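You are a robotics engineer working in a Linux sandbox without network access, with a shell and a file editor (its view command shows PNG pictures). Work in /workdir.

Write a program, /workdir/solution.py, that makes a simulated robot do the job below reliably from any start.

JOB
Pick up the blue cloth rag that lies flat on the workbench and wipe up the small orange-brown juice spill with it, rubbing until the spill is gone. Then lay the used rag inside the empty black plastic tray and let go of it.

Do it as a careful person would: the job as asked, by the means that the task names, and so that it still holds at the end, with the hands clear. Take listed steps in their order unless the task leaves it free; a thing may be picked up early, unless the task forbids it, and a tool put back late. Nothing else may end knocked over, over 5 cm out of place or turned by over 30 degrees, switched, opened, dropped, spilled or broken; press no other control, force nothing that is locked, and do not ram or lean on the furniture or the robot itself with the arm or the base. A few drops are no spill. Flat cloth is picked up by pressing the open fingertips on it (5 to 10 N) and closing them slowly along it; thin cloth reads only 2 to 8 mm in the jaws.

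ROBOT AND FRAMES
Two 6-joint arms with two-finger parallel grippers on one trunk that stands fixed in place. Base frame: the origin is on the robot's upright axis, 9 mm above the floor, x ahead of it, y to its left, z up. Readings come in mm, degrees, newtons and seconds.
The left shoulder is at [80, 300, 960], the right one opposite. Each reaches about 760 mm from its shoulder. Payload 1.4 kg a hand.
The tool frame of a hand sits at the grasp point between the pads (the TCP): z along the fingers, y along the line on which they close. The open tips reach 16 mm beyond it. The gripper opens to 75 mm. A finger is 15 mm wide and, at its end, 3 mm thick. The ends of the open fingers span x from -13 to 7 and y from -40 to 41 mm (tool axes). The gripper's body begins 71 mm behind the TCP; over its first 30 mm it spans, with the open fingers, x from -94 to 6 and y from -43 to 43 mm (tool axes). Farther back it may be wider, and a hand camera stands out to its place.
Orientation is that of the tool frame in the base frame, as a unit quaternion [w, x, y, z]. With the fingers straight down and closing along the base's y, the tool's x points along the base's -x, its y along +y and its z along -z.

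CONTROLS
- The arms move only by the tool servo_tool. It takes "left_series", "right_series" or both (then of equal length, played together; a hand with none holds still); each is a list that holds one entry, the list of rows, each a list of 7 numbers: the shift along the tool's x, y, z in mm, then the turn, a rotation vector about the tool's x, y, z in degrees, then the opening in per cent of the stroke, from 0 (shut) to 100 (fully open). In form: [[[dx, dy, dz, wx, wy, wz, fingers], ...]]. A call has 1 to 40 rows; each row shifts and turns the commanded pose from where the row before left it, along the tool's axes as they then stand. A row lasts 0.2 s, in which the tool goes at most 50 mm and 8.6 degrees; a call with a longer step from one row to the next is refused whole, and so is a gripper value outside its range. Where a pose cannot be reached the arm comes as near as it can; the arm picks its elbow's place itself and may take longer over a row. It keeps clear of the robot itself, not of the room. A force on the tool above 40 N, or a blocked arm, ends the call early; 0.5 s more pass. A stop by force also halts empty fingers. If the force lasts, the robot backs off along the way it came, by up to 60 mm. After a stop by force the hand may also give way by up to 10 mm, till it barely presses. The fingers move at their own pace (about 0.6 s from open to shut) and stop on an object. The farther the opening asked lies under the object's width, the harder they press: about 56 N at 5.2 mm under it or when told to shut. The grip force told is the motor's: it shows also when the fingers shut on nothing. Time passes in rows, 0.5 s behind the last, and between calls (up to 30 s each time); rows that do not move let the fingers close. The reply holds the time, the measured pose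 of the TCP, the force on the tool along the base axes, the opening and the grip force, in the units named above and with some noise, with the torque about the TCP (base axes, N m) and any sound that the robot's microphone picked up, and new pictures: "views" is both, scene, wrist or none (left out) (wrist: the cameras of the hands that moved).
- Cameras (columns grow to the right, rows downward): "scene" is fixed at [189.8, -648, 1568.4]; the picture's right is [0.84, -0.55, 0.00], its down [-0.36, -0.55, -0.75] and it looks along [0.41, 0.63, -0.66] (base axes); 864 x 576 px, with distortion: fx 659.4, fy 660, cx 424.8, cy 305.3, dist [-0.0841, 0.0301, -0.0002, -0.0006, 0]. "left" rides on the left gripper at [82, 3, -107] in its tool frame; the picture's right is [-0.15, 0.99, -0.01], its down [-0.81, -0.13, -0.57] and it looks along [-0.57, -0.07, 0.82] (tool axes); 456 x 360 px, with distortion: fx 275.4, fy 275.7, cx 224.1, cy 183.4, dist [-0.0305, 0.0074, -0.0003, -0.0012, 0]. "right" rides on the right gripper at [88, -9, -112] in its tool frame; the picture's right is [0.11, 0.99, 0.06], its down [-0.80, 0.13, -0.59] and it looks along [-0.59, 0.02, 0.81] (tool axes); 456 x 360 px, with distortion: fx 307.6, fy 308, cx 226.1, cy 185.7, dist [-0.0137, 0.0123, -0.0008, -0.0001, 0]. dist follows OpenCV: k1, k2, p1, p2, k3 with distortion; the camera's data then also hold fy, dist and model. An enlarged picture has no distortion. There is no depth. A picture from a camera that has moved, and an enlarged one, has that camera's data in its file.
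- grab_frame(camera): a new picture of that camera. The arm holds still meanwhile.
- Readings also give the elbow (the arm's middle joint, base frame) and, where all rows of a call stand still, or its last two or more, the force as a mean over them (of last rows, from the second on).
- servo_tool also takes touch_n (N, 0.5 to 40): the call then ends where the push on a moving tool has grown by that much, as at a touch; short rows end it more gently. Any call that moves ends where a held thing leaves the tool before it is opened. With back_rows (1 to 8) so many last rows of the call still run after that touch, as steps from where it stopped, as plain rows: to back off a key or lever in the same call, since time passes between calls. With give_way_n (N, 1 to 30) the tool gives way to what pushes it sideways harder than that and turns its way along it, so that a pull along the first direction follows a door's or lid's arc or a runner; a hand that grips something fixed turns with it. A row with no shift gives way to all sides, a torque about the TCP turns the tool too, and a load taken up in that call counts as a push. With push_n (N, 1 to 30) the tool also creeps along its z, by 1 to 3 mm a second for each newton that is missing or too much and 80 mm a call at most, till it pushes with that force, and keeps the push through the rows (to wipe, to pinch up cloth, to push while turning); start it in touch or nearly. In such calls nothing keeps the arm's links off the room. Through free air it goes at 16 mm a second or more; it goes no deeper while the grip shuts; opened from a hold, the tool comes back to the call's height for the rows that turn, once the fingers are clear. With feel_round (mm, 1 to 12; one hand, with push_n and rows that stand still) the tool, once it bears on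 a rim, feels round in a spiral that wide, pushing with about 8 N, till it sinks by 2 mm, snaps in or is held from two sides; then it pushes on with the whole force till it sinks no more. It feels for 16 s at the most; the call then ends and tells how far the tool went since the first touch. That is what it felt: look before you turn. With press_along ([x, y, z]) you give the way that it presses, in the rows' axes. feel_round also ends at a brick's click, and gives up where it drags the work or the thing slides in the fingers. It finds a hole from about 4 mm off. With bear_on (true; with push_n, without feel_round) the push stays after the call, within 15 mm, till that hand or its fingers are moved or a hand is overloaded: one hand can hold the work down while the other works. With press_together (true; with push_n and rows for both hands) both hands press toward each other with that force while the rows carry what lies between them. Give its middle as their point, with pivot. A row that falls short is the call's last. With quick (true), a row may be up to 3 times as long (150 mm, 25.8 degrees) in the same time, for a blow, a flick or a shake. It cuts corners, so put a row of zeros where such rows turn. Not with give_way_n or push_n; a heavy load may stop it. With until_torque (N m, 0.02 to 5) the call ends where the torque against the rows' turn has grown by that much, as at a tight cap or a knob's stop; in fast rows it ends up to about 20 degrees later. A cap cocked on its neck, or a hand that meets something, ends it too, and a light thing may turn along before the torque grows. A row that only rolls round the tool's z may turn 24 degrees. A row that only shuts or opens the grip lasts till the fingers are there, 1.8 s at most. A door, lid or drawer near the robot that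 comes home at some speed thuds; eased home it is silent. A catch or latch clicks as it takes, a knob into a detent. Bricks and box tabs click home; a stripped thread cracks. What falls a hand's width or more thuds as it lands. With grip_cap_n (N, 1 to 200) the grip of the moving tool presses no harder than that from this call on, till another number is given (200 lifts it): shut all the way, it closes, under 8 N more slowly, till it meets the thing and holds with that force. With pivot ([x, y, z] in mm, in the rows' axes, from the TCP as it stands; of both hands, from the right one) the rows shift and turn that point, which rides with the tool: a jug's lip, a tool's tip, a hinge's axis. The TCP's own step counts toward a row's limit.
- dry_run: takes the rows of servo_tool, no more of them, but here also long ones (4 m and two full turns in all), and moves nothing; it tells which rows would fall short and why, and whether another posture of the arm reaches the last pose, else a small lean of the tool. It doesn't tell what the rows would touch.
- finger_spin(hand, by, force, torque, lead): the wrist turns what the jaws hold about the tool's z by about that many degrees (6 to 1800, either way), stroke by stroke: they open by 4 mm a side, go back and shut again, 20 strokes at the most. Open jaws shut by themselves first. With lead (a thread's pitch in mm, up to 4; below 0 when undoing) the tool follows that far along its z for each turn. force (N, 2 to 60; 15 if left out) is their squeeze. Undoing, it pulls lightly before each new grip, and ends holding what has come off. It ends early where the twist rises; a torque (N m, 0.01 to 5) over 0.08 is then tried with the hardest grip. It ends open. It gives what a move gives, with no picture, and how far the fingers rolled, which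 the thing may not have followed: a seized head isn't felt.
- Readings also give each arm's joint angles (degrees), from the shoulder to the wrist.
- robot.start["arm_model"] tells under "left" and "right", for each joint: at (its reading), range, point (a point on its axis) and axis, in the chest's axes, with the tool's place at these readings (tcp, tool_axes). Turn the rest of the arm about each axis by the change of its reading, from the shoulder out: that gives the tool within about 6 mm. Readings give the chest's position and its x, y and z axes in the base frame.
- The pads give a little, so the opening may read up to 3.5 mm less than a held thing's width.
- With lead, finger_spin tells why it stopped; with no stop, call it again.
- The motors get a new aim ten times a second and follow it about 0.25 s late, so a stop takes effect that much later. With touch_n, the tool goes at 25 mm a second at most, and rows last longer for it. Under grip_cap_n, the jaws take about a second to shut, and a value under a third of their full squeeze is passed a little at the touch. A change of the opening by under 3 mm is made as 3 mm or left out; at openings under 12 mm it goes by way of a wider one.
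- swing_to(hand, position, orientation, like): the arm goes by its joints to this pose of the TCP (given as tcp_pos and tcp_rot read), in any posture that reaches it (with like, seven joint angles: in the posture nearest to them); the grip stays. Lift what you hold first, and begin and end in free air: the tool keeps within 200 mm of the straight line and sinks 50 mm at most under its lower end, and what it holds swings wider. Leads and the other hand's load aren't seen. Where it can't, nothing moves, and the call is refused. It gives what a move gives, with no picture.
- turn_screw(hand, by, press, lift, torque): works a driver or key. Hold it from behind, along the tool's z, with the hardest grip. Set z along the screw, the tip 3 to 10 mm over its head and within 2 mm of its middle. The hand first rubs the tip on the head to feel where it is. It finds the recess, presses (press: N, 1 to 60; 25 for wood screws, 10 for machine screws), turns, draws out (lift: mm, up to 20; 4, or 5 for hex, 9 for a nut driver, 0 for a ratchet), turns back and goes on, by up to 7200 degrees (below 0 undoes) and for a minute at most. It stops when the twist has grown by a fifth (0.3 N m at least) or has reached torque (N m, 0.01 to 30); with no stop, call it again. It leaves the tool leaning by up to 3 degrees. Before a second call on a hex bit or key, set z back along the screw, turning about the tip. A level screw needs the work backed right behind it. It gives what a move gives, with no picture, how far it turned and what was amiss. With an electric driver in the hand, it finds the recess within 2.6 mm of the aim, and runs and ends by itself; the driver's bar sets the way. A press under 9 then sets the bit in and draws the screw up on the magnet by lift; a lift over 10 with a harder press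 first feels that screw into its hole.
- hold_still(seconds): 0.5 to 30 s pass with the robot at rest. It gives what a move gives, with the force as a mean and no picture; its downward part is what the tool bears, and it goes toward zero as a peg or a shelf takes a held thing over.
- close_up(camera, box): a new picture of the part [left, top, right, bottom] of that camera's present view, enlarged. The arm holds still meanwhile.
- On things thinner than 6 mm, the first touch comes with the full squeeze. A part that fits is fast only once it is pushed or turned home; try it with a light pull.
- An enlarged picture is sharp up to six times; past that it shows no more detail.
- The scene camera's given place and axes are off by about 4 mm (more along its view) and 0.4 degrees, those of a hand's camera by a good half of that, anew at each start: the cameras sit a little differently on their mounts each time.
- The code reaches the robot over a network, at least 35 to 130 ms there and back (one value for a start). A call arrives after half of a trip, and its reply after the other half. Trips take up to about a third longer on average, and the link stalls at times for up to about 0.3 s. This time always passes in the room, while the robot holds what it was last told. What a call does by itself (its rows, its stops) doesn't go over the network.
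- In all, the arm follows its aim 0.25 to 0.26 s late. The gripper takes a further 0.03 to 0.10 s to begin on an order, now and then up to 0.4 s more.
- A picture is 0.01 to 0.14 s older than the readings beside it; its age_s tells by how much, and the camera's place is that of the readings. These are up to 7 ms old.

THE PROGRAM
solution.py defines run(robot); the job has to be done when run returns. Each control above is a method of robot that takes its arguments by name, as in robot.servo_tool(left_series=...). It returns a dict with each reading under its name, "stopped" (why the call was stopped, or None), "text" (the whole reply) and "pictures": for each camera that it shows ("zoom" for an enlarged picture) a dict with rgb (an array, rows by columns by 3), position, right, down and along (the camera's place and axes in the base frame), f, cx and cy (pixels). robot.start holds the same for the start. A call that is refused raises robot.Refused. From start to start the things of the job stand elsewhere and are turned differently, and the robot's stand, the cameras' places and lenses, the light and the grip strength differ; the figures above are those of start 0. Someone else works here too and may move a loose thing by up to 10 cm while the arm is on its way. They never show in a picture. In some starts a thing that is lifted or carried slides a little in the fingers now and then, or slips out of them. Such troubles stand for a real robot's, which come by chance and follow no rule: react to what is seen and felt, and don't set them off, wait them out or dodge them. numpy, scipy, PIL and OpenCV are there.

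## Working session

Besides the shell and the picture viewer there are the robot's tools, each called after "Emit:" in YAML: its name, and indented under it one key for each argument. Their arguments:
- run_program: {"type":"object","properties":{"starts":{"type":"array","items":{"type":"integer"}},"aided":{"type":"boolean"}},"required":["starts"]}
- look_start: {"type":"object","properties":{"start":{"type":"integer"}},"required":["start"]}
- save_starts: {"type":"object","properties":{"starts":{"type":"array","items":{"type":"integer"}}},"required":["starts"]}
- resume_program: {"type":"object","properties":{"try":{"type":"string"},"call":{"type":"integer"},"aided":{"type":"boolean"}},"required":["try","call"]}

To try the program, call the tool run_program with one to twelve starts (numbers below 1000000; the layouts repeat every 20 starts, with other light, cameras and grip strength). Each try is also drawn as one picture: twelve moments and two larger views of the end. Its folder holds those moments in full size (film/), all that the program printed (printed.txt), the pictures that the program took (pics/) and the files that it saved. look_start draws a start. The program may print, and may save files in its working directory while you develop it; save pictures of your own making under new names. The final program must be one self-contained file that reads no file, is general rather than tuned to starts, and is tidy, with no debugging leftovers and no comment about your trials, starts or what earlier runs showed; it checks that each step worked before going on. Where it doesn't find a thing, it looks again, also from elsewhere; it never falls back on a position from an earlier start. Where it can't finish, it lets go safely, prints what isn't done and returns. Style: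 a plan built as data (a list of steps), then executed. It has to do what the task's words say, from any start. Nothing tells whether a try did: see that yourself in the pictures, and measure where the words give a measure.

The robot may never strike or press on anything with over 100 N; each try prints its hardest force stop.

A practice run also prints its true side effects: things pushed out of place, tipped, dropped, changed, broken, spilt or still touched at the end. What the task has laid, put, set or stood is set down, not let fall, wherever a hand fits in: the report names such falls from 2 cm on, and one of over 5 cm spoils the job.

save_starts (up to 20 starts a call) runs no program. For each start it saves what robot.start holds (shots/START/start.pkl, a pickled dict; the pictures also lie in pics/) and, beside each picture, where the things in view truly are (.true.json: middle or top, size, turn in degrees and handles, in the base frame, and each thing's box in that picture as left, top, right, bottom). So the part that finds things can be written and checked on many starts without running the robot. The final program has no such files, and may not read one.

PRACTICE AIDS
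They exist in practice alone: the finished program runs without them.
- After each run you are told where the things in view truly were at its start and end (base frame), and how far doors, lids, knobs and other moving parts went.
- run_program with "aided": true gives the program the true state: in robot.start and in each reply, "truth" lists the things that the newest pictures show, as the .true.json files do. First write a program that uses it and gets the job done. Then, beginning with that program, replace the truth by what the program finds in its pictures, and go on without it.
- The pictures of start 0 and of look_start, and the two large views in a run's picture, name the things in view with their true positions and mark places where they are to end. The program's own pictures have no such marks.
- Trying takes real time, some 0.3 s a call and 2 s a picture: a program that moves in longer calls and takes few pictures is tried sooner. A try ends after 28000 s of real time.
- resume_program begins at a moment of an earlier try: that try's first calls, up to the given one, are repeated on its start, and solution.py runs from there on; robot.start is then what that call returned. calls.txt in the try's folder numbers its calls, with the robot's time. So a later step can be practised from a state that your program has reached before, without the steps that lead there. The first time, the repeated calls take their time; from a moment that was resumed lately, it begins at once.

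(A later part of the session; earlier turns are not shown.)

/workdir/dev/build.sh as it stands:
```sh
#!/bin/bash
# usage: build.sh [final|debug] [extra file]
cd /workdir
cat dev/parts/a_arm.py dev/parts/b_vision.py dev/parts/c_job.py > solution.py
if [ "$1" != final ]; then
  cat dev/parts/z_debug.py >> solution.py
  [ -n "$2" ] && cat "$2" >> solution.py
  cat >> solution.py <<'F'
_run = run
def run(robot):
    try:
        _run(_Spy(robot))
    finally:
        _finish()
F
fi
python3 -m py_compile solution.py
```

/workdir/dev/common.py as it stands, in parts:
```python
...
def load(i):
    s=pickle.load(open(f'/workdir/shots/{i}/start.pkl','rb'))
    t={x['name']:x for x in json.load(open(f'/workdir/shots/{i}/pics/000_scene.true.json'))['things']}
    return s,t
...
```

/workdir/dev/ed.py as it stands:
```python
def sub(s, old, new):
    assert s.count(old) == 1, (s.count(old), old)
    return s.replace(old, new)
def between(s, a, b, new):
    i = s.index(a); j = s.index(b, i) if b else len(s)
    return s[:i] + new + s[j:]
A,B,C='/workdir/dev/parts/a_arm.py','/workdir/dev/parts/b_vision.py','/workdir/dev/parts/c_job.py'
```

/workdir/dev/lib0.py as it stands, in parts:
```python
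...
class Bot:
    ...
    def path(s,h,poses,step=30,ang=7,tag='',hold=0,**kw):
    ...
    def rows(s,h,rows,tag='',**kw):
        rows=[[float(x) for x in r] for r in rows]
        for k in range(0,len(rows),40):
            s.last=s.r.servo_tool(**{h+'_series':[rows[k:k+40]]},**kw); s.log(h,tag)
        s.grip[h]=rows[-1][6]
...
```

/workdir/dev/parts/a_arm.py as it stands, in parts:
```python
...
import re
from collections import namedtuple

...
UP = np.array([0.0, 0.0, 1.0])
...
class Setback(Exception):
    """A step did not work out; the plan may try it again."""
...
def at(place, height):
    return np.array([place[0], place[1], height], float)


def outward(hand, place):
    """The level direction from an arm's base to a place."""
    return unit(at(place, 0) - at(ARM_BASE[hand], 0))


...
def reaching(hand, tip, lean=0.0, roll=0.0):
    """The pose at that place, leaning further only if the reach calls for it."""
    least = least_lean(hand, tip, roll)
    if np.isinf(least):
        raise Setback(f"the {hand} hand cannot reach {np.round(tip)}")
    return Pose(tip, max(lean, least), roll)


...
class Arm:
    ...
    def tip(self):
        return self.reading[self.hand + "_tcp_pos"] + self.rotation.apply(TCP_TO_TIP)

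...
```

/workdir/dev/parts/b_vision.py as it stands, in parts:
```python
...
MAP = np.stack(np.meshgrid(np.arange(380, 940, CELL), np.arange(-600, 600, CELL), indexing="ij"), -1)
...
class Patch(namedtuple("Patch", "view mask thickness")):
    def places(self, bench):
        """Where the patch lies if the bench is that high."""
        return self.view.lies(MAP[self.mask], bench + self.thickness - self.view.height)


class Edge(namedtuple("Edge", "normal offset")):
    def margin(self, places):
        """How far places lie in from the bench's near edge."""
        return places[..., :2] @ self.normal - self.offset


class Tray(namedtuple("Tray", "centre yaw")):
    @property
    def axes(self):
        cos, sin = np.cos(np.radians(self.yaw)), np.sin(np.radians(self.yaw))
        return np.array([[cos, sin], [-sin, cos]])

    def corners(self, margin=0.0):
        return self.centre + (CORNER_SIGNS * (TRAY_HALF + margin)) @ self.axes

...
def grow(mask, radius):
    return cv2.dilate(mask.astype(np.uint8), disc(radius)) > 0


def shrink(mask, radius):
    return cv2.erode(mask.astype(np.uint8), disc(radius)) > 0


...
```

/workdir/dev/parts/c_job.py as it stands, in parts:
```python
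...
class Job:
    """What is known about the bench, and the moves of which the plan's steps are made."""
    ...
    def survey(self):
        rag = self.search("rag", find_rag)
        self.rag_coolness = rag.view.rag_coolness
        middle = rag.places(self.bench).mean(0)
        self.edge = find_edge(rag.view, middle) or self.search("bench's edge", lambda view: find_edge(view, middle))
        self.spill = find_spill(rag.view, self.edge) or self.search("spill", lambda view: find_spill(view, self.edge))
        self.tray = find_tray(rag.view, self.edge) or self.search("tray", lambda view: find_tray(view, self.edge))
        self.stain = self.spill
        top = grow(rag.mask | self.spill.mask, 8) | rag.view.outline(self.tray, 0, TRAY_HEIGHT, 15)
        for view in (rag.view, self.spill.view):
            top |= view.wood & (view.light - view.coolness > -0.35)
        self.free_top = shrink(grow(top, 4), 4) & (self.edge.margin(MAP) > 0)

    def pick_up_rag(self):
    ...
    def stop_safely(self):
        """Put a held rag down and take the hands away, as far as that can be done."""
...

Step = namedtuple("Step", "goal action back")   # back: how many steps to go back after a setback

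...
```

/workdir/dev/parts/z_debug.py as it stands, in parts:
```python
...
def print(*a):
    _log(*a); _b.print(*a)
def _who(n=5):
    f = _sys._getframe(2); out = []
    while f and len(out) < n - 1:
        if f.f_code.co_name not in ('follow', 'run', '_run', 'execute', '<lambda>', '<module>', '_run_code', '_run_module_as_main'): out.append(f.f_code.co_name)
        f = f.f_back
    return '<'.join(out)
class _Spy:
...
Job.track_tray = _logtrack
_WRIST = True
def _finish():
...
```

```bash
cd /workdir; cat > /tmp/e3.py <<'EOF'
exec(open('dev/ed.py').read())
s=open(B).read()
s=sub(s,'''        return places[..., :2] @ self.normal - self.offset
''','''        return places[..., :2] @ self.normal - self.offset

    def strip(self, places):
        """The part of the map that is surely bench if these places are: in from the edge and between them."""
        along = np.array([-self.normal[1], self.normal[0]])
        return (self.margin(MAP) > 0) & (MAP @ along > min(places @ along)) & (MAP @ along < max(places @ along))
''')
open(B,'w').write(s)
s=open(C).read()
s=sub(s,'''        self.free_top = shrink(grow(top, 4), 4) & (self.edge.margin(MAP) > 0)
''','''        things = np.vstack([rag.places(self.bench), self.spill.places(self.bench), self.tray.corners()])
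        self.free_top = shrink(grow(top, 4), 4) & self.edge.strip(things)
''')
s=between(s,'Step = namedtuple',None,'''# After a setback the plan goes back by some steps, till the step has used up its tries.
Step = namedtuple("Step", "goal action back tries")

PLAN = [
    Step("find the rag, the spill and the tray", Job.survey, back=0, tries=2),
    Step("pick up the rag", Job.pick_up_rag, back=0, tries=6),
    Step("wipe up the spill", Job.wipe_up_spill, back=1, tries=5),
    Step("get the rag into the hand on the tray's side", Job.pass_rag_to_tray_side, back=0, tries=6),
    Step("lay the rag in the tray and let go", Job.lay_rag_in_tray, back=1, tries=5),
    Step("end with the spill gone, the rag in the tray and the hands clear", Job.check_result, back=4, tries=4),
]


def run(robot):
    job, index, setbacks = Job(robot), 0, Counter()
    while index < len(PLAN):
        step = PLAN[index]
        try:
            step.action(job)
            index += 1
        except (Setback, robot.Refused) as trouble:
            print(f"Setback while trying to {step.goal}: {trouble}")
            setbacks[step] += 1
            if setbacks[step] == step.tries:
                job.stop_safely()
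                print("Not done: " + "; ".join(left.goal for left in PLAN[index:]))
                return
            index -= step.back
    print("Done: the spill is wiped up and the rag lies in the tray.")
''')
open(C,'w').write(s)
s=open(A).read()
s=sub(s,"from collections import namedtuple","from collections import Counter, namedtuple")
open(A,'w').write(s)
EOF
python3 /tmp/e3.py; sed -i 's/^_WRIST = True/_WRIST = False/' dev/parts/z_debug.py; cat runs/016_start10/printed.txt; find runs/016_start10 -name log.txt | xargs cat | cut -c1-190
```

```text
Done: the spill is wiped up and the rag lies in the tray.
#1 t=2 l travel<rise<rest n=5 aim=[402. 301. 985.] 4/0 off=[-1. -1. -5.] F=[-2.  0. -3.] gap=75.0 gf=0.1
#2 t=3 l travel<swing<rest n=2 aim=[360. 300. 985.] 1/0 off=[ 1.  0. -1.] F=[8. 1. 3.] gap=75.0 gf=0.1
#3 t=4 r travel<rise<rest n=5 aim=[ 400. -303.  985.] 4/-0 off=[-2. -0. -4.] F=[-4.  0. -3.] gap=75.0 gf=0.1
#4 t=5 r travel<swing<rest n=2 aim=[ 360. -300.  985.] 1/0 off=[ 1. -2. -2.] F=[ 7. -1.  2.] gap=75.0 gf=0.0
#5 VIEW 0 look<search<survey<_logsurvey
RAG [584.  305.6] 27580.0
SURVEY spill [647.3 100. ] 3864.0 tray [ 681.  -214.9] 114 edge [1.  0.1] 502.0
#6 VIEW 1 look<search<locate_rag<pick_up_rag
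RAG [584.  305.6] 27592.0
#7 VIEW 2 look<search<locate_rag<take_rag
RAG [584.  305.6] 27592.0
#8 t=9 l travel<swing<pinch n=7 aim=[584. 304. 970.] 26/0 off=[-2. -1.  3.] F=[-11.  -1.  -5.] gap=75.0 gf=0.0
#9 t=10 l pinch<take_rag<pick_up_rag n=3 aim=[584. 304. 911.] 19/0 off=[ 2. -2.  6.] F=[ 6. -0.  2.] gap=75.0 gf=0.0
#10 VIEW 3 look<pinch<take_rag<pick_up_rag
#11 t=13 l bear_down<pinch<take_rag n=7 aim=[568. 304. 851.] 11/0 off=[10. -2. 35.] F=[-5.  0.  8.] gap=75.0 gf=0.0
#12 VIEW 4 look<pinch<take_rag<pick_up_rag
#13 t=23 l gather<pinch<take_rag n=13 aim=[568. 304. 851.] 11/0 off=[11. -2. 35.] F=[ 2. -1.  9.] gap=6.5 gf=13.2
#14 t=24 l gather<pinch<take_rag n=2 aim=[568. 304. 851.] 11/0 off=[11. -2. 35.] F=[ 2. -1. 10.] gap=6.5 gf=13.4
#15 t=26 l travel<rise<pinch n=7 aim=[ 580.  301. 1021.] 31/0 off=[  1.  -1. -10.] F=[-0. -0. -4.] gap=6.0 gf=11.5
#16 t=30 l travel<lower_rag<rub n=15 aim=[ 558.  130. 1021.] 32/80 off=[-0.  1. -7.] F=[ 8. -2.  2.] gap=5.8 gf=9.8
#17 t=32 l lower_rag<rub<wipe_up_spill n=10 aim=[592. 119. 891.] 32/80 off=[-0. -2.  8.] F=[-4.  1.  2.] gap=5.8 gf=10.2
#18 t=34 l bear_down<rub<wipe_up_spill n=3 aim=[579. 123. 869.] 28/80 off=[11. -5. 25.] F=[-1. -0.  4.] gap=5.8 gf=9.8
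#19 t=34 l bear_down<rub<wipe_up_spill n=1 aim=[579. 123. 861.] 28/80 off=[12. -6. 32.] F=[-1. -0.  6.] gap=5.8 gf=9.9
#22 t=60 l rub<wipe_up_spill n=120 aim=[567.  86. 861.] 28/80 off=[ 27. -11.  33.] F=[ 5. -3.  4.] gap=5.8 gf=9.4
#23 t=62 l travel<rise<rub n=7 aim=[ 594.   75. 1021.] 34/80 off=[-0. -1.  1.] F=[-12.   6.  -6.] gap=5.8 gf=9.7
#24 t=64 l travel<uncover_spill<wipe_up_spill n=6 aim=[ 548.  232. 1021.] 35/80 off=[ 0. -2. -4.] F=[ 6. -2.  3.] gap=5.8 gf=9.6
#25 VIEW 5 look_closely<inspect_spill<wipe_up_spill
REMAINS None
#26 VIEW 6 look<set_down<take_rag<pass_rag_to_tray_side
#27 t=67 l travel<lower_rag<set_down n=7 aim=[ 548.   37. 1021.] 30/80 off=[-1.  1.  3.] F=[-9.  6. -5.] gap=5.8 gf=9.7
#28 t=70 l lower_rag<set_down<take_rag n=10 aim=[579.  20. 897.] 30/80 off=[-1. -2.  9.] F=[ 0. -2.  1.] gap=5.8 gf=9.5
#29 t=71 l set_fingers<let_go<set_down n=1 aim=[579.  20. 897.] 30/80 off=[-0. -2.  8.] F=[-4.  2.  0.] gap=29.8 gf=0.0
#30 t=72 l let_go<set_down<take_rag n=1 aim=[579.  20. 912.] 30/80 off=[ 0. -2.  7.] F=[-8.  6. -1.] gap=75.0 gf=0.0
#31 t=73 l set_fingers<let_go<set_down n=1 aim=[579.  20. 912.] 30/80 off=[ 0. -2.  7.] F=[-7.  5. -1.] gap=75.0 gf=0.0
#32 t=75 l let_go<set_down<take_rag n=7 aim=[ 566.   28. 1021.] 33/80 off=[ 1. -1.  8.] F=[-8.  5. -4.] gap=75.0 gf=0.0
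#33 t=76 l set_fingers<let_go<set_down n=1 aim=[ 566.   28. 1021.] 33/80 off=[ 1. -1.  4.] F=[-4.  2. -1.] gap=0.0 gf=34.8
#34 t=80 l travel<swing<rest n=19 aim=[360. 300. 985.] 1/0 off=[ 3. -0. -2.] F=[ 5. -0.  2.] gap=75.0 gf=0.0
#35 VIEW 7 look<search<locate_rag<take_rag
RAG [562.   24.6] 12876.0
#36 t=84 r travel<swing<pinch n=13 aim=[564.  25. 971.] 40/0 off=[ 2. -3.  3.] F=[-1. -1. -1.] gap=75.0 gf=0.1
#37 t=86 r pinch<take_rag<pass_rag_to_tray_side n=3 aim=[564.  25. 922.] 36/0 off=[ 2. -1.  4.] F=[ 0. -0.  1.] gap=75.0 gf=0.0
#38 VIEW 8 look<pinch<take_rag<pass_rag_to_tray_side
#39 t=88 r bear_down<pinch<take_rag n=7 aim=[550.  16. 862.] 28/0 off=[10.  6. 30.] F=[4. 2. 7.] gap=75.0 gf=0.1
#40 t=89 r bear_down<pinch<take_rag n=2 aim=[550.  16. 852.] 28/0 off=[12.  7. 39.] F=[ 4.  2. 10.] gap=75.0 gf=0.1
#41 VIEW 9 look<pinch<take_rag<pass_rag_to_tray_side
#42 t=94 r gather<pinch<take_rag n=13 aim=[550.  16. 852.] 28/0 off=[17. 11. 40.] F=[-3. -2.  7.] gap=8.8 gf=49.1
#43 t=95 r gather<pinch<take_rag n=2 aim=[550.  16. 852.] 28/0 off=[17. 11. 40.] F=[-2. -2.  5.] gap=8.8 gf=49.5
#44 t=97 r travel<rise<pinch n=7 aim=[ 567.   27. 1025.] 46/0 off=[  2.  -1. -10.] F=[12.  7.  5.] gap=8.8 gf=48.8
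#45 t=101 r travel<lay_rag_in_tray n=14 aim=[ 671. -216. 1045.] 44/75 off=[0. 3. 5.] F=[-9. -2. -5.] gap=8.0 gf=44.7
#46 VIEW 10 look<lay_rag_in_tray
#47 VIEW 11 look<_logtrack<lay_rag_in_tray
#48 t=104 r lay_rag_in_tray n=10 aim=[ 681. -215.  909.] 33/75 off=[3. 1. 9.] F=[-2.  0.  1.] gap=7.8 gf=44.0
#49 t=105 r set_fingers<let_go<lay_rag_in_tray n=1 aim=[ 681. -215.  909.] 33/75 off=[3. 1. 9.] F=[-2.  1.  0.] gap=29.8 gf=0.2
#50 t=107 r let_go<lay_rag_in_tray n=1 aim=[ 681. -215.  925.] 34/75 off=[-1.  1. -9.] F=[7. 0. 0.] gap=75.0 gf=0.1
#51 t=107 r set_fingers<let_go<lay_rag_in_tray n=1 aim=[ 681. -215.  925.] 34/75 off=[-1.  1. -9.] F=[8. 1. 1.] gap=75.0 gf=0.1
#52 t=110 r let_go<lay_rag_in_tray n=7 aim=[ 664. -216. 1025.] 41/75 off=[  1.   1. -12.] F=[ 2.  1. -2.] gap=75.0 gf=0.1
#53 t=111 r set_fingers<let_go<lay_rag_in_tray n=1 aim=[ 664. -216. 1025.] 41/75 off=[ 1.  1. -5.] F=[-3. -0. -2.] gap=0.0 gf=37.3
#54 t=114 r travel<swing<rest n=12 aim=[ 360. -300.  985.] 1/0 off=[ 5.  3. -4.] F=[9. 0. 4.] gap=74.8 gf=0.1
#55 VIEW 12 look<search<locate_rag<check_result
RAG [ 682.  -217.6] 16428.0
#56 VIEW 13 look_closely<inspect_spill<check_result
REMAINS None
Done: the spill is wiped up and the rag lies in the tray.
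```

```bash
cd /workdir; cat > dev/mkfaults.py <<'EOF'
import sys; sys.path.insert(0,'dev')
import common, numpy as np
plan=dict(a.split('=') for a in sys.argv[1:])
keys={tuple(np.round(common.load(int(i))[0]['pictures']['scene']['position']).tolist()):f for i,f in plan.items()}
open('dev/faults.py','w').write('_KEYS = %r\n'%keys+'''
_F = {'name': None, 'done': False}
_init = Job.__init__
def _finit(s, robot):
    p = np.array(robot.start['pictures']['scene']['position'])
    k = min(_KEYS, key=lambda k: np.linalg.norm(p - k))
    _F['name'] = _KEYS[k] if np.linalg.norm(p - k) < 3 else None
    _F['job'] = s
    print('FAULT', _F['name']); _init(s, robot)
Job.__init__ = _finit
def _fire(*names):
    if _F['name'] in names and not _F['done']:
        _F['done'] = True; print('FIRED', _F['name']); return True
def _servo(s, **kw):
    who = _who(7); key = [k for k in kw if k.endswith('_series')][0]; rows = kw[key][0]
    share = None
    if 'travel<lower_rag<' in who and 'rub' in who and _fire('drop1'): share = 0.9
    elif '_logplay<rub' in who and _fire('droprub'): share = 0.2
    elif 'travel<lay_rag' in who and _fire('drop2'): share = 0.7
    elif 'travel<lay_rag' in who and _fire('drop3'): share = 0.9
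    if share:
        n = max(1, min(int(len(rows) * share), len(rows) - 1))
        s._r.servo_tool(**{key: [rows[:n]]})
        s._r.servo_tool(**{key: [[[0, 0, 0, 0, 0, 0, 100]]]})
        if _F['name'] == 'droprub':
            s._r.servo_tool(**{key: [[[0, 0, -35, 0, 0, 0, 100]] * 3]}); s.n += 1
        s._r.servo_tool(**{key: [[[0, 0, 0, 0, 0, 0, 0]]]}); s.n += 3
        if _F['name'] == 'droprub':
            s._r.servo_tool(**{key: [[[0, 0, 35, 0, 0, 0, 0]] * 3]}); s.n += 1
        kw[key] = [rows[n:]]
    out = s._r.servo_tool(**kw); s.n += 1
    return out
_Spy.servo_tool = _servo
_rub = Job.rub
def rub(s, arm, places):
    if _fire('offset', 'offset2'):
        places = places + (-75 if _F['name'] == 'offset' else 85) * np.cross(UP, outward(arm.hand, places.mean(0)))[:2]
    _rub(s, arm, places)
Job.rub = rub
_laying = laying_pose
def laying_pose(hand, bench, tray):
    if _fire('traymoved'):
        tray = _F['job'].tray = Tray(tray.centre + [-20, 85], tray.yaw + 15)
    pose = _laying(hand, bench, tray)
    if _fire('rim', 'rim2'):
        side = tray.axes[1] * np.sign(tray.axes[1] @ ([-0.3, 1] if _F['name'] == 'rim' else [-1, -0.5]))
        pose = reaching(hand, at(tray.centre + 70 * side, bench + 85), pose.lean, pose.roll)
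    return pose
_lower = Job.lower_rag
def lower_rag(s, arm, pose):
    if 'set_down' in _who(3) and _fire('far'):
        pose = reaching(arm.hand, at([665, 0], pose.tip[2]), pose.lean, pose.roll)
    _lower(s, arm, pose)
Job.lower_rag = lower_rag
_locate = Job.locate_rag
def locate_rag(s):
    rag = _locate(s)
    if 'take_rag' in _who(3) and _fire('ragmoved'):
        rag.view.wood = np.roll(rag.view.wood, -30, 1)
        rag = rag._replace(mask=np.roll(rag.mask, -30, 1))
    return rag
Job.locate_rag = locate_rag
_lay = Job.lay_rag_in_tray
def _faillay(s):
    if _F['name'] == 'giveup': raise Setback('injected')
    _lay(s)
PLAN[4] = PLAN[4]._replace(action=_faillay)
''')
EOF
python3 dev/mkfaults.py 60=offset 61=offset2 62=drop1 63=droprub 64=drop2 65=rim 66=rim2 67=far 68=giveup 69=traymoved 70=ragmoved 72=drop3 && dev/build.sh debug dev/faults.py
```

```text
(no output)
```

Emit:
run_program:
  starts: [60,61,62,63,64,65,66,67,68,69,70,72]
  aided: true

```text
start 60: the program ran to its end; ended at 121 s after 56 calls; force stops 0; side effects: none; picture: runs/021_start60/film.png
truly, at the start (base frame, mm): shop rag middle [609.0, 203.0, 874.0], its own corners [[535.0, 105.0, 874.0], [673.0, 102.0, 874.0], [679.0, 298.0, 874.0], [541.0, 301.0, 876.0]], 100% lying open; primer tray middle [705.0, -299.0, 889.0], turned -170.0 degrees
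truly, at the end (base frame, mm): shop rag middle [701.0, -299.0, 889.0], its own corners [[762.0, -253.0, 878.0], [679.0, -322.0, 900.0], [710.0, -326.0, 879.0], [762.0, -260.0, 885.0]], 44% lying open; primer tray middle [705.0, -299.0, 889.0], turned -170.0 degrees
truly, parts that move: glue gun switch turns from -25 (shut) to 25 (open) degrees: -25 at the start, -25 to -25 on the way, -25 at the end; glue gun trigger slides from 0 (shut) to 12 (open) mm: -0 at the start, -0 to -0 on the way, -0 at the end
FAULT offset
FIRED offset
#29 set_fingers<let_go ["left hand out of reach, approached as far as the arm can: row 1 (row 1: the arm can't take that pose from this posture; short by 0.0 mm and 3.0 degrees)"]
Done: the spill is wiped up and the rag lies in the tray.

start 61: the program ran to its end; ended at 139 s after 63 calls; force stops 0; side effects: drawer side tipped; picture: runs/021_start61/film.png
truly, at the start (base frame, mm): shop rag middle [595.0, 272.0, 879.0], its own corners [[540.0, 162.0, 879.0], [677.0, 183.0, 878.0], [647.0, 378.0, 879.0], [511.0, 356.0, 880.0]], 100% lying open; primer tray middle [784.0, -167.0, 893.0], turned -59.0 degrees; glue gun switch middle [802.0, 204.0, 928.0], turned to -25.0 degrees (shut -25.0, open 25.0); glue gun plug middle [826.0, 354.0, 926.0], turned 6.0 degrees; hot glue gun middle [809.0, 140.0, 898.0], turned 6.0 degrees; glue gun cord middle [820.0, 186.0, 919.0]
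truly, at the end (base frame, mm): shop rag middle [786.0, -172.0, 899.0], its own corners [[805.0, -188.0, 882.0], [729.0, -135.0, 890.0], [784.0, -189.0, 905.0], [836.0, -240.0, 884.0]], 38% lying open; primer tray middle [784.0, -167.0, 893.0], turned -58.0 degrees
truly, parts that move: glue gun switch turns from -25 (shut) to 25 (open) degrees: -25 at the start, -25 to -25 on the way, -25 at the end; glue gun trigger slides from 0 (shut) to 12 (open) mm: -0 at the start, -0 to -0 on the way, -0 at the end
FAULT offset2
FIRED offset2
REMAINS [662.5  44. ] 676.0
Done: the spill is wiped up and the rag lies in the tray.

start 62: the program ran to its end; ended at 133 s after 71 calls; force stops 0; side effects: none; picture: runs/021_start62/film.png
truly, at the start (base frame, mm): shop rag middle [627.0, 191.0, 891.0], its own corners [[558.0, 89.0, 891.0], [696.0, 92.0, 890.0], [693.0, 288.0, 891.0], [555.0, 285.0, 892.0]], 100% lying open; primer tray middle [695.0, -294.0, 905.0], turned 108.0 degrees
truly, at the end (base frame, mm): shop rag middle [686.0, -309.0, 904.0], its own corners [[652.0, -366.0, 900.0], [666.0, -247.0, 901.0], [696.0, -257.0, 894.0], [662.0, -348.0, 894.0]], 43% lying open; primer tray middle [695.0, -294.0, 905.0], turned 108.0 degrees
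truly, parts that move: glue gun switch turns from -25 (shut) to 25 (open) degrees: -25 at the start, -25 to -25 on the way, -25 at the end; glue gun trigger slides from 0 (shut) to 12 (open) mm: -0 at the start, -0 to -0 on the way, -0 at the end
FAULT drop1
FIRED drop1
Setback while trying to wipe up the spill: the rag slipped out of the fingers
#21 TRAY [ 688.8 -313.3] 110 -> [ 687.6 -299.7] 109 locate_rag<locate_rag
Done: the spill is wiped up and the rag lies in the tray.

start 63: the program ran to its end; ended at 185 s after 113 calls; force stops 0; side effects: bench rag on the floor; picture: runs/021_start63/film.png
truly, at the start (base frame, mm): shop rag middle [640.0, 201.0, 881.0], its own corners [[567.0, 102.0, 881.0], [705.0, 100.0, 881.0], [709.0, 296.0, 882.0], [571.0, 299.0, 883.0]], 100% lying open; primer tray middle [630.0, -245.0, 896.0], turned -156.0 degrees
truly, at the end (base frame, mm): shop rag middle [344.0, 320.0, 6.0], its own corners [[255.0, 331.0, 2.0], [347.0, 230.0, 5.0], [355.0, 259.0, 1.0], [276.0, 361.0, 2.0]], 57% lying open; primer tray middle [630.0, -245.0, 896.0], turned -156.0 degrees
truly, parts that move: glue gun switch turns from -25 (shut) to 25 (open) degrees: -25 at the start, -25 to -25 on the way, -25 at the end; glue gun trigger slides from 0 (shut) to 12 (open) mm: -0 at the start, -0 to -0 on the way, -0 at the end
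FAULT droprub
FIRED droprub
Setback while trying to wipe up the spill: the rag slipped out of the fingers
Setback while trying to pick up the rag: the rag is not to be seen
Setback while trying to wipe up the spill: the rag slipped out of the fingers
Setback while trying to pick up the rag: the rag is not to be seen
Setback while trying to wipe up the spill: the rag slipped out of the fingers
Setback while trying to pick up the rag: the rag is not to be seen
Setback while trying to pick up the rag: the rag is not to be seen
Setback while trying to pick up the rag: the rag is not to be seen
Setback while trying to pick up the rag: the rag is not to be seen
Not done: pick up the rag; wipe up the spill; get the rag into the hand on the tray's side; lay the rag in the tray and let go; end with the spill gone, the rag in the tray and the hands clear

start 64: the program ran to its end; ended at 136 s after 70 calls; force stops 0; side effects: none; picture: runs/021_start64/film.png
truly, at the start (base frame, mm): shop rag middle [622.0, 168.0, 886.0], its own corners [[553.0, 66.0, 886.0], [691.0, 70.0, 886.0], [687.0, 266.0, 886.0], [549.0, 262.0, 888.0]], 100% lying open; primer tray middle [661.0, -352.0, 900.0], turned 124.0 degrees
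truly, at the end (base frame, mm): shop rag middle [647.0, -356.0, 903.0], its own corners [[702.0, -415.0, 890.0], [701.0, -368.0, 908.0], [625.0, -318.0, 889.0], [681.0, -386.0, 891.0]], 35% lying open; primer tray middle [661.0, -352.0, 900.0], turned 124.0 degrees
truly, parts that move: glue gun switch turns from -25 (shut) to 25 (open) degrees: -25 at the start, -25 to -25 on the way, -25 at the end; glue gun trigger slides from 0 (shut) to 12 (open) mm: -0 at the start, -0 to -0 on the way, -0 at the end
FAULT drop2
FIRED drop2
Setback while trying to lay the rag in the tray and let go: the rag slipped out of the fingers
Done: the spill is wiped up and the rag lies in the tray.

start 65: the program ran to its end; ended at 117 s after 54 calls; force stops 0; side effects: none; picture: runs/021_start65/film.png
truly, at the start (base frame, mm): shop rag middle [573.0, 192.0, 886.0], its own corners [[498.0, 95.0, 886.0], [635.0, 90.0, 886.0], [644.0, 286.0, 886.0], [507.0, 291.0, 888.0]], 100% lying open; primer tray middle [545.0, -293.0, 900.0], turned -84.0 degrees; glue gun plug middle [815.0, 229.0, 933.0], turned -5.0 degrees; glue gun switch middle [763.0, 85.0, 936.0], turned to -25.0 degrees (shut -25.0, open 25.0)
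truly, at the end (base frame, mm): shop rag middle [470.0, -284.0, 906.0], its own corners [[461.0, -236.0, 916.0], [475.0, -371.0, 894.0], [479.0, -331.0, 897.0], [456.0, -205.0, 927.0]], 46% lying open; primer tray middle [545.0, -293.0, 900.0], turned -84.0 degrees
truly, parts that move: glue gun switch turns from -25 (shut) to 25 (open) degrees: -25 at the start, -25 to -25 on the way, -25 at the end; glue gun trigger slides from 0 (shut) to 12 (open) mm: -0 at the start, -0 to -0 on the way, -0 at the end
FAULT rim
FIRED rim
Done: the spill is wiped up and the rag lies in the tray.

start 66: the program ran to its end; ended at 111 s after 56 calls; force stops 0; side effects: none; picture: runs/021_start66/film.png
truly, at the start (base frame, mm): shop rag middle [596.0, 285.0, 887.0], its own corners [[538.0, 177.0, 887.0], [675.0, 195.0, 887.0], [650.0, 390.0, 888.0], [514.0, 372.0, 889.0]], 100% lying open; primer tray middle [724.0, -204.0, 902.0], turned 73.0 degrees; glue gun switch middle [801.0, 213.0, 937.0], turned to -25.0 degrees (shut -25.0, open 25.0); hot glue gun middle [807.0, 149.0, 906.0], turned 5.0 degrees; glue gun cord middle [819.0, 194.0, 928.0]; glue gun plug middle [828.0, 363.0, 935.0], turned 5.0 degrees
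truly, at the end (base frame, mm): shop rag middle [741.0, -193.0, 909.0], its own corners [[726.0, -200.0, 891.0], [762.0, -239.0, 898.0], [744.0, -200.0, 891.0], [721.0, -109.0, 892.0]], 35% lying open; primer tray middle [724.0, -204.0, 902.0], turned 73.0 degrees
truly, parts that move: glue gun switch turns from -25 (shut) to 25 (open) degrees: -25 at the start, -25 to -25 on the way, -25 at the end; glue gun trigger slides from 0 (shut) to 12 (open) mm: -0 at the start, -0 to -0 on the way, -0 at the end
FAULT rim2
FIRED rim2
#45 TRAY [ 726.4 -202.2] 73 -> [ 732.7 -197.2] 73 lay_rag_in_tray<_faillay
Done: the spill is wiped up and the rag lies in the tray.

start 67: the program ran to its end; ended at 143 s after 64 calls; force stops 0; side effects: none; picture: runs/021_start67/film.png
truly, at the start (base frame, mm): shop rag middle [547.0, 192.0, 892.0], its own corners [[484.0, 87.0, 891.0], [621.0, 97.0, 891.0], [608.0, 293.0, 892.0], [470.0, 283.0, 893.0]], 100% lying open; primer tray middle [592.0, -305.0, 906.0], turned 81.0 degrees; glue gun plug middle [784.0, 256.0, 939.0], turned 2.0 degrees; glue gun switch middle [748.0, 107.0, 941.0], turned to -25.0 degrees (shut -25.0, open 25.0); hot glue gun middle [750.0, 43.0, 910.0], turned 2.0 degrees; glue gun cord middle [764.0, 88.0, 932.0]; glue gun trigger middle [780.0, 61.0, 910.0], slid to -0.0 (shut 0.0, open 12.0)
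truly, at the end (base frame, mm): shop rag middle [558.0, -343.0, 914.0], its own corners [[552.0, -266.0, 895.0], [518.0, -346.0, 943.0], [520.0, -319.0, 902.0], [604.0, -349.0, 895.0]], 34% lying open; primer tray middle [592.0, -305.0, 906.0], turned 81.0 degrees; glue gun plug middle [784.0, 256.0, 939.0], turned 2.0 degrees; glue gun switch middle [748.0, 107.0, 941.0], turned to -25.0 degrees (shut -25.0, open 25.0)
truly, parts that move: glue gun switch turns from -25 (shut) to 25 (open) degrees: -25 at the start, -25 to -25 on the way, -25 at the end; glue gun trigger slides from 0 (shut) to 12 (open) mm: -0 at the start, -0 to -0 on the way, -0 at the end
FAULT far
FIRED far
#45 TRAY [ 590.  -299.5] 81 -> [ 557.2 -324.2] 160 lay_rag_in_tray<_faillay
#47 TRAY [ 557.2 -324.2] 160 -> [ 563.1 -308.2] 83 lay_rag_in_tray<_faillay
#49 TRAY [ 563.1 -308.2] 83 -> [ 553. -330.] -14 lay_rag_in_tray<_faillay
Setback while trying to lay the rag in the tray and let go: the tray does not stay in its place
#51 TRAY [ 553. -330.] -14 -> [ 559.9 -307.9] 80 lay_rag_in_tray<_faillay
#53 TRAY [ 559.9 -307.9] 80 -> [ 549.3 -330.9] 171 lay_rag_in_tray<_faillay
#63 TRAY [ 549.3 -330.9] 171 -> [ 576.5 -311.1] 81 locate_rag<locate_rag
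Done: the spill is wiped up and the rag lies in the tray.

start 68: the program ran to its end; ended at 115 s after 53 calls; force stops 0; side effects: none; picture: runs/021_start68/film.png
truly, at the start (base frame, mm): shop rag middle [585.0, 222.0, 881.0], its own corners [[519.0, 118.0, 881.0], [657.0, 126.0, 881.0], [647.0, 323.0, 881.0], [509.0, 315.0, 883.0]], 100% lying open; primer tray middle [672.0, -202.0, 895.0], turned -167.0 degrees; glue gun switch middle [784.0, 135.0, 931.0], turned to -25.0 degrees (shut -25.0, open 25.0); glue gun plug middle [822.0, 282.0, 928.0], turned 1.0 degrees; hot glue gun middle [785.0, 71.0, 900.0], turned 1.0 degrees; glue gun cord middle [800.0, 114.0, 922.0]
truly, at the end (base frame, mm): shop rag middle [571.0, -65.0, 899.0], its own corners [[537.0, -21.0, 881.0], [608.0, -126.0, 899.0], [594.0, -83.0, 909.0], [524.0, 14.0, 896.0]], 32% lying open; primer tray middle [672.0, -202.0, 895.0], turned -167.0 degrees
truly, parts that move: glue gun switch turns from -25 (shut) to 25 (open) degrees: -25 at the start, -25 to -25 on the way, -25 at the end; glue gun trigger slides from 0 (shut) to 12 (open) mm: -0 at the start, -0 to -0 on the way, -0 at the end
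FAULT giveup
#27 TRAY [ 674.3 -199.2] 193 -> [ 666.4 -203. ] 13 set_down<take_rag
Setback while trying to lay the rag in the tray and let go: injected
Setback while trying to lay the rag in the tray and let go: injected
Setback while trying to lay the rag in the tray and let go: injected
Setback while trying to lay the rag in the tray and let go: injected
Setback while trying to lay the rag in the tray and let go: injected
#45 TRAY [ 666.4 -203. ] 13 -> [ 676.5 -197.9] 13 set_down<stop_safely
Not done: lay the rag in the tray and let go; end with the spill gone, the rag in the tray and the hands clear

start 69: the program ran to its end; ended at 113 s after 57 calls; force stops 0; side effects: none; picture: runs/021_start69/film.png
truly, at the start (base frame, mm): shop rag middle [621.0, 195.0, 874.0], its own corners [[552.0, 93.0, 874.0], [690.0, 97.0, 874.0], [686.0, 293.0, 875.0], [549.0, 290.0, 876.0]], 100% lying open; primer tray middle [575.0, -285.0, 889.0], turned -112.0 degrees
truly, at the end (base frame, mm): shop rag middle [588.0, -282.0, 895.0], its own corners [[542.0, -264.0, 878.0], [575.0, -324.0, 886.0], [580.0, -277.0, 878.0], [575.0, -238.0, 878.0]], 29% lying open; primer tray middle [575.0, -285.0, 889.0], turned -112.0 degrees
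truly, parts that move: glue gun switch turns from -25 (shut) to 25 (open) degrees: -25 at the start, -25 to -25 on the way, -25 at the end; glue gun trigger slides from 0 (shut) to 12 (open) mm: -0 at the start, -0 to -0 on the way, -0 at the end
FAULT traymoved
FIRED traymoved
#46 TRAY [ 555.2 -200.6] 83 -> [ 580.3 -280.3] 68 lay_rag_in_tray<_faillay
Done: the spill is wiped up and the rag lies in the tray.

start 70: the program ran to its end; ended at 124 s after 63 calls; force stops 0; side effects: none; picture: runs/021_start70/film.png
truly, at the start (base frame, mm): shop rag middle [585.0, 306.0, 884.0], its own corners [[526.0, 199.0, 884.0], [663.0, 214.0, 884.0], [642.0, 410.0, 884.0], [505.0, 394.0, 886.0]], 100% lying open; primer tray middle [684.0, -210.0, 898.0], turned 115.0 degrees; glue gun switch middle [789.0, 229.0, 934.0], turned to -25.0 degrees (shut -25.0, open 25.0); hot glue gun middle [794.0, 166.0, 903.0], turned 4.0 degrees; glue gun cord middle [806.0, 210.0, 925.0]; glue gun plug middle [819.0, 379.0, 931.0], turned 4.0 degrees; glue gun trigger middle [823.0, 184.0, 903.0], slid to -0.0 (shut 0.0, open 12.0)
truly, at the end (base frame, mm): shop rag middle [674.0, -218.0, 901.0], its own corners [[748.0, -212.0, 888.0], [668.0, -191.0, 911.0], [667.0, -170.0, 896.0], [685.0, -300.0, 893.0]], 35% lying open; primer tray middle [684.0, -210.0, 898.0], turned 115.0 degrees; glue gun switch middle [789.0, 229.0, 934.0], turned to -25.0 degrees (shut -25.0, open 25.0)
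truly, parts that move: glue gun switch turns from -25 (shut) to 25 (open) degrees: -25 at the start, -25 to -25 on the way, -25 at the end; glue gun trigger slides from 0 (shut) to 12 (open) mm: -0 at the start, -0 to -0 on the way, -0 at the end
FAULT ragmoved
FIRED ragmoved
Setback while trying to pick up the rag: the rag has been moved
#52 TRAY [ 682.7 -208. ] 115 -> [ 667.2 -218.1] 119 lay_rag_in_tray<_faillay
#62 TRAY [ 667.2 -218.1] 119 -> [ 678.8 -211.5] 115 locate_rag<locate_rag
Done: the spill is wiped up and the rag lies in the tray.

start 72: the program ran to its end; ended at 120 s after 53 calls; force stops 0; side effects: none; picture: runs/021_start72/film.png
truly, at the start (base frame, mm): shop rag middle [576.0, 225.0, 886.0], its own corners [[510.0, 121.0, 886.0], [648.0, 129.0, 886.0], [637.0, 325.0, 887.0], [500.0, 317.0, 888.0]], 100% lying open; primer tray middle [700.0, -240.0, 901.0], turned -147.0 degrees; glue gun switch middle [775.0, 138.0, 936.0], turned to -25.0 degrees (shut -25.0, open 25.0); glue gun plug middle [813.0, 285.0, 934.0], turned 1.0 degrees; hot glue gun middle [776.0, 74.0, 905.0], turned 1.0 degrees; glue gun cord middle [791.0, 118.0, 927.0]
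truly, at the end (base frame, mm): shop rag middle [660.0, -179.0, 910.0], its own corners [[668.0, -148.0, 886.0], [625.0, -223.0, 890.0], [696.0, -200.0, 890.0], [670.0, -138.0, 886.0]], 30% lying open; primer tray middle [700.0, -240.0, 901.0], turned -147.0 degrees; glue gun switch middle [775.0, 138.0, 936.0], turned to -25.0 degrees (shut -25.0, open 25.0)
truly, parts that move: glue gun switch turns from -25 (shut) to 25 (open) degrees: -25 at the start, -25 to -25 on the way, -25 at the end; glue gun trigger slides from 0 (shut) to 12 (open) mm: -0 at the start, -0 to -0 on the way, -0 at the end
FAULT drop3
FIRED drop3
Setback while trying to lay the rag in the tray and let go: the rag slipped out of the fingers
#48 TRAY [ 700.5 -232.2] 31 -> [ 687.2 -241.6] 32 locate_rag<locate_rag
Setback while trying to get the rag into the hand on the tray's side: the rag lies where no hand can take it
Setback while trying to get the rag into the hand on the tray's side: the rag lies where no hand can take it
Setback while trying to get the rag into the hand on the tray's side: the rag lies where no hand can take it
Setback while trying to get the rag into the hand on the tray's side: the rag lies where no hand can take it
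Setback while trying to get the rag into the hand on the tray's side: the rag lies where no hand can take it
Setback while trying to get the rag into the hand on the tray's side: the rag lies where no hand can take it
Not done: get the rag into the hand on the tray's side; lay the rag in the tray and let go; end with the spill gone, the rag in the tray and the hands clear
```

View /workdir/runs/021_start61/film.png

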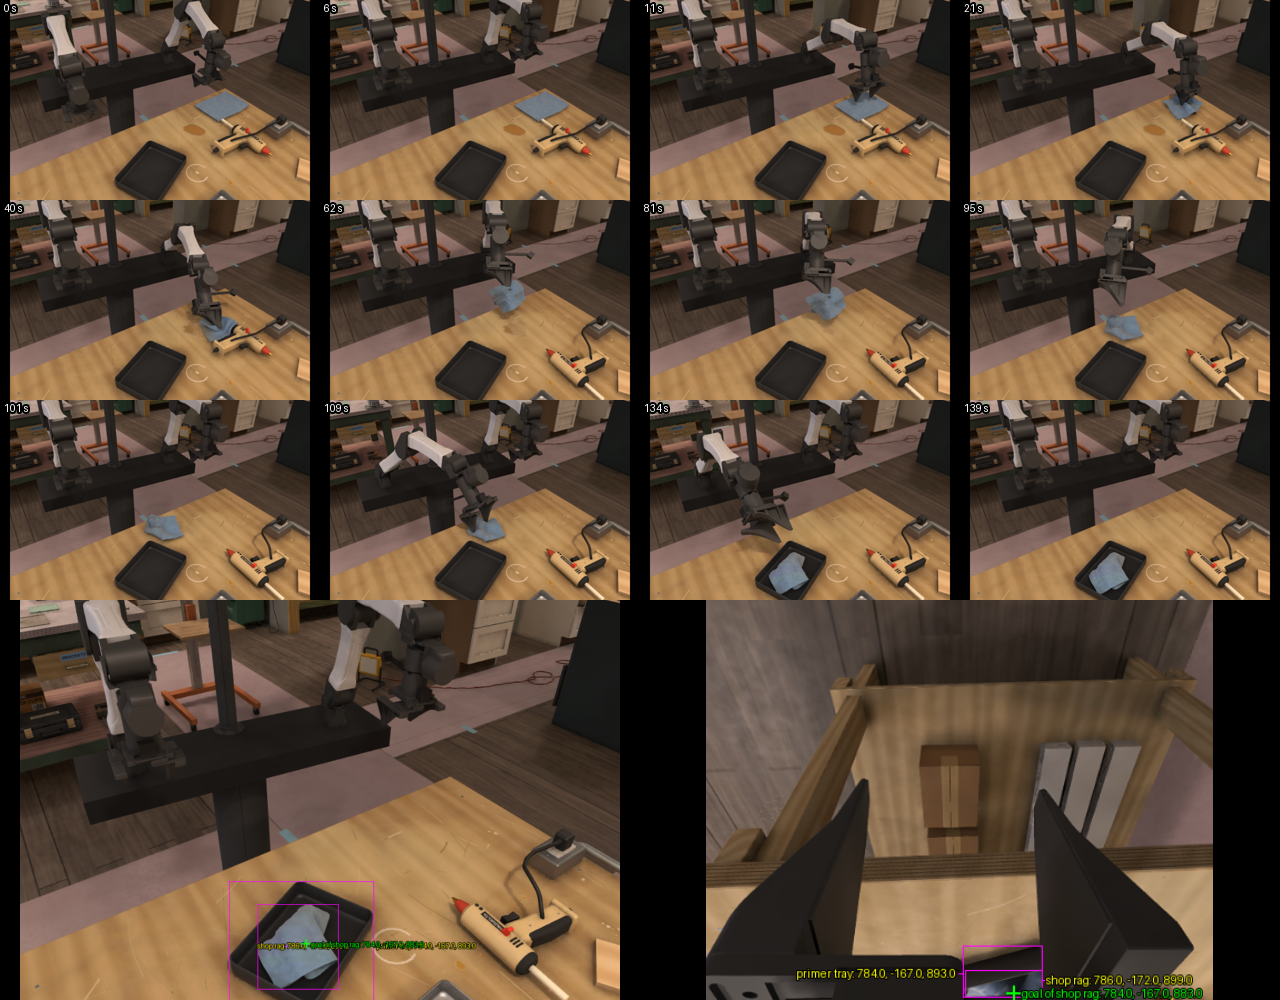

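```bash
cd /workdir; ls runs/021_start61 runs/021_start61/film runs/021_start61/pics; find runs/021_start61 -name log.txt | xargs cat | cut -c1-170 | tail -42
```

```text
runs/021_start61:
calls.txt
film
film.png
log.txt
pics
printed.txt
solution.py
views.pkl

runs/021_start61/film:
00_0s.png
01_6s.png
02_11s.png
03_21s.png
04_40s.png
05_62s.png
06_81s.png
07_95s.png
08_101s.png
09_109s.png
10_134s.png
11_139s.png

runs/021_start61/pics:
000_left.json
000_left.png
000_right.json
000_right.png
000_scene.json
000_scene.png
006_scene.json
006_scene.png
007_scene.json
007_scene.png
008_scene.json
008_scene.png
011_scene.json
011_scene.png
014_scene.json
014_scene.png
031_zoom.json
031_zoom.png
042_zoom.json
042_zoom.png
043_scene.json
043_scene.png
055_scene.json
055_scene.png
058_scene.json
058_scene.png
061_scene.json
061_scene.png
067_scene.json
067_scene.png
076_scene.json
076_scene.png
077_zoom.json
077_zoom.png
#26 t=62 l travel<lower_rag<lower_rag n=5 aim=[ 588.   75. 1019.] 40/80 off=[-1.  3.  4.] F=[-2.  2. -1.] gap=4.3 gf=50.5
#27 t=65 l lower_rag<lower_rag<rub n=10 aim=[621.  62. 889.] 40/80 off=[ 1. -1. 12.] F=[-3.  2.  3.] gap=4.3 gf=50.6
#28 t=66 l bear_down<rub<rub n=3 aim=[609.  67. 867.] 35/80 off=[12. -5. 30.] F=[-3.  2.  3.] gap=4.3 gf=51.5
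#30 t=79 l rub<rub<wipe_up_spill n=60 aim=[604.  56. 867.] 35/80 off=[22. -6. 31.] F=[ 8. -3.  4.] gap=4.3 gf=51.2
#31 t=81 l travel<rise<rub n=7 aim=[ 627.   50. 1019.] 42/80 off=[-1.  2.  2.] F=[-11.   6.  -6.] gap=4.3 gf=50.9
#32 t=83 l travel<uncover_spill<wipe_up_spill n=6 aim=[ 580.  208. 1019.] 35/80 off=[ 3. -1. -3.] F=[10. -4.  4.] gap=4.3 gf=50.8
#33 VIEW 6 look_closely<inspect_spill<wipe_up_spill
REMAINS None
#34 VIEW 7 look<set_down<take_rag<pass_rag_to_tray_side
#35 t=86 l travel<lower_rag<lower_rag n=9 aim=[ 589.  -41. 1019.] 44/80 off=[-1.  4.  4.] F=[-11.   8.  -6.] gap=4.3 gf=50.7
#36 t=89 l lower_rag<lower_rag<set_down n=10 aim=[619. -60. 895.] 40/80 off=[ 1. -1. 12.] F=[-12.   9.  -1.] gap=4.3 gf=51.2
#37 t=91 l set_fingers<let_go<set_down n=1 aim=[619. -60. 895.] 40/80 off=[ 4. -2. 14.] F=[-0.  0.  1.] gap=30.2 gf=0.1
#38 t=92 l let_go<set_down<take_rag n=1 aim=[619. -60. 913.] 41/80 off=[ 6. -4. 10.] F=[ 8. -6.  2.] gap=74.7 gf=0.2
#39 t=93 l set_fingers<let_go<set_down n=1 aim=[619. -60. 913.] 41/80 off=[ 6. -4. 10.] F=[ 8. -5.  3.] gap=74.7 gf=0.0
#40 t=95 l let_go<set_down<take_rag n=7 aim=[ 603.  -49. 1019.] 46/80 off=[  1.  -0. -11.] F=[ 7. -6.  1.] gap=74.8 gf=0.1
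#41 t=96 l set_fingers<let_go<set_down n=1 aim=[ 603.  -49. 1019.] 46/80 off=[  1.   0. -10.] F=[ 4. -2.  1.] gap=0.0 gf=34.6
#42 t=101 l travel<swing<rest n=19 aim=[360. 300. 985.] 1/0 off=[ 2. -1. -1.] F=[6. 1. 2.] gap=74.6 gf=0.0
#43 VIEW 8 look<search<locate_rag<locate_rag
RAG [609.3 -38.9] 16492.0
#44 t=104 r travel<swing<pinch n=11 aim=[606. -43. 969.] 40/0 off=[-2. -3.  4.] F=[-9. -4. -3.] gap=75.0 gf=0.1
#45 t=105 r pinch<take_rag<pass_rag_to_tray_side n=3 aim=[606. -43. 917.] 36/0 off=[ 0. -1.  6.] F=[-8. -4. -2.] gap=75.0 gf=0.0
#46 VIEW 9 look<pinch<take_rag<pass_rag_to_tray_side
#47 t=108 r bear_down<pinch<take_rag n=7 aim=[592. -49. 857.] 28/0 off=[ 8.  2. 26.] F=[6. 3. 6.] gap=75.0 gf=0.1
#48 t=109 r bear_down<pinch<take_rag n=2 aim=[592. -49. 843.] 28/0 off=[16.  7. 38.] F=[5. 1. 9.] gap=75.0 gf=0.0
#49 VIEW 10 look<pinch<take_rag<pass_rag_to_tray_side
#50 t=120 r gather<pinch<take_rag n=13 aim=[592. -49. 843.] 28/0 off=[23. 11. 39.] F=[3. 1. 6.] gap=8.2 gf=34.3
#51 t=121 r gather<pinch<take_rag n=2 aim=[592. -49. 843.] 28/0 off=[23. 11. 40.] F=[9. 5. 8.] gap=8.0 gf=41.1
#52 t=123 r travel<rise<pinch n=7 aim=[ 614.  -39. 1015.] 48/0 off=[  1.  -1. -13.] F=[6. 3. 1.] gap=7.8 gf=41.3
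#53 t=126 r travel<lay_rag_in_tray<_faillay n=13 aim=[ 771. -176. 1035.] 67/75 off=[-4.  1. -3.] F=[-5. -0.  0.] gap=7.3 gf=41.8
#54 VIEW 11 look<lay_rag_in_tray<_faillay
#55 t=129 r lay_rag_in_tray<_faillay n=9 aim=[ 781. -175.  915.] 60/75 off=[0. 2. 9.] F=[-13.  -2.   2.] gap=7.3 gf=41.7
#56 t=130 r set_fingers<let_go<lay_rag_in_tray n=1 aim=[ 781. -175.  915.] 60/75 off=[0. 2. 6.] F=[10.  2.  0.] gap=30.2 gf=0.0
#57 t=131 r let_go<lay_rag_in_tray<_faillay n=1 aim=[ 781. -175.  940.] 61/75 off=[-1.  2. -9.] F=[-2. -0. -1.] gap=75.0 gf=0.0
#58 t=132 r set_fingers<let_go<lay_rag_in_tray n=1 aim=[ 781. -175.  940.] 61/75 off=[-1.  2. -9.] F=[-1. -1. -2.] gap=75.0 gf=0.1
#59 t=134 r let_go<lay_rag_in_tray<_faillay n=6 aim=[ 755. -178. 1015.] 61/75 off=[ -0.   2. -12.] F=[-0. -0. -2.] gap=75.0 gf=0.2
#60 t=135 r set_fingers<let_go<lay_rag_in_tray n=1 aim=[ 755. -178. 1015.] 61/75 off=[ -0.   2. -12.] F=[-1. -0. -1.] gap=0.0 gf=36.0
#61 t=138 r travel<swing<rest n=13 aim=[ 360. -300.  985.] 1/0 off=[ 2.  1. -2.] F=[-6.  1. -4.] gap=74.6 gf=0.1
#62 VIEW 12 look<search<locate_rag<locate_rag
RAG [ 786.5 -180.8] 13132.0
#63 VIEW 13 look_closely<inspect_spill<check_result
REMAINS None
Done: the spill is wiped up and the rag lies in the tray.
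```

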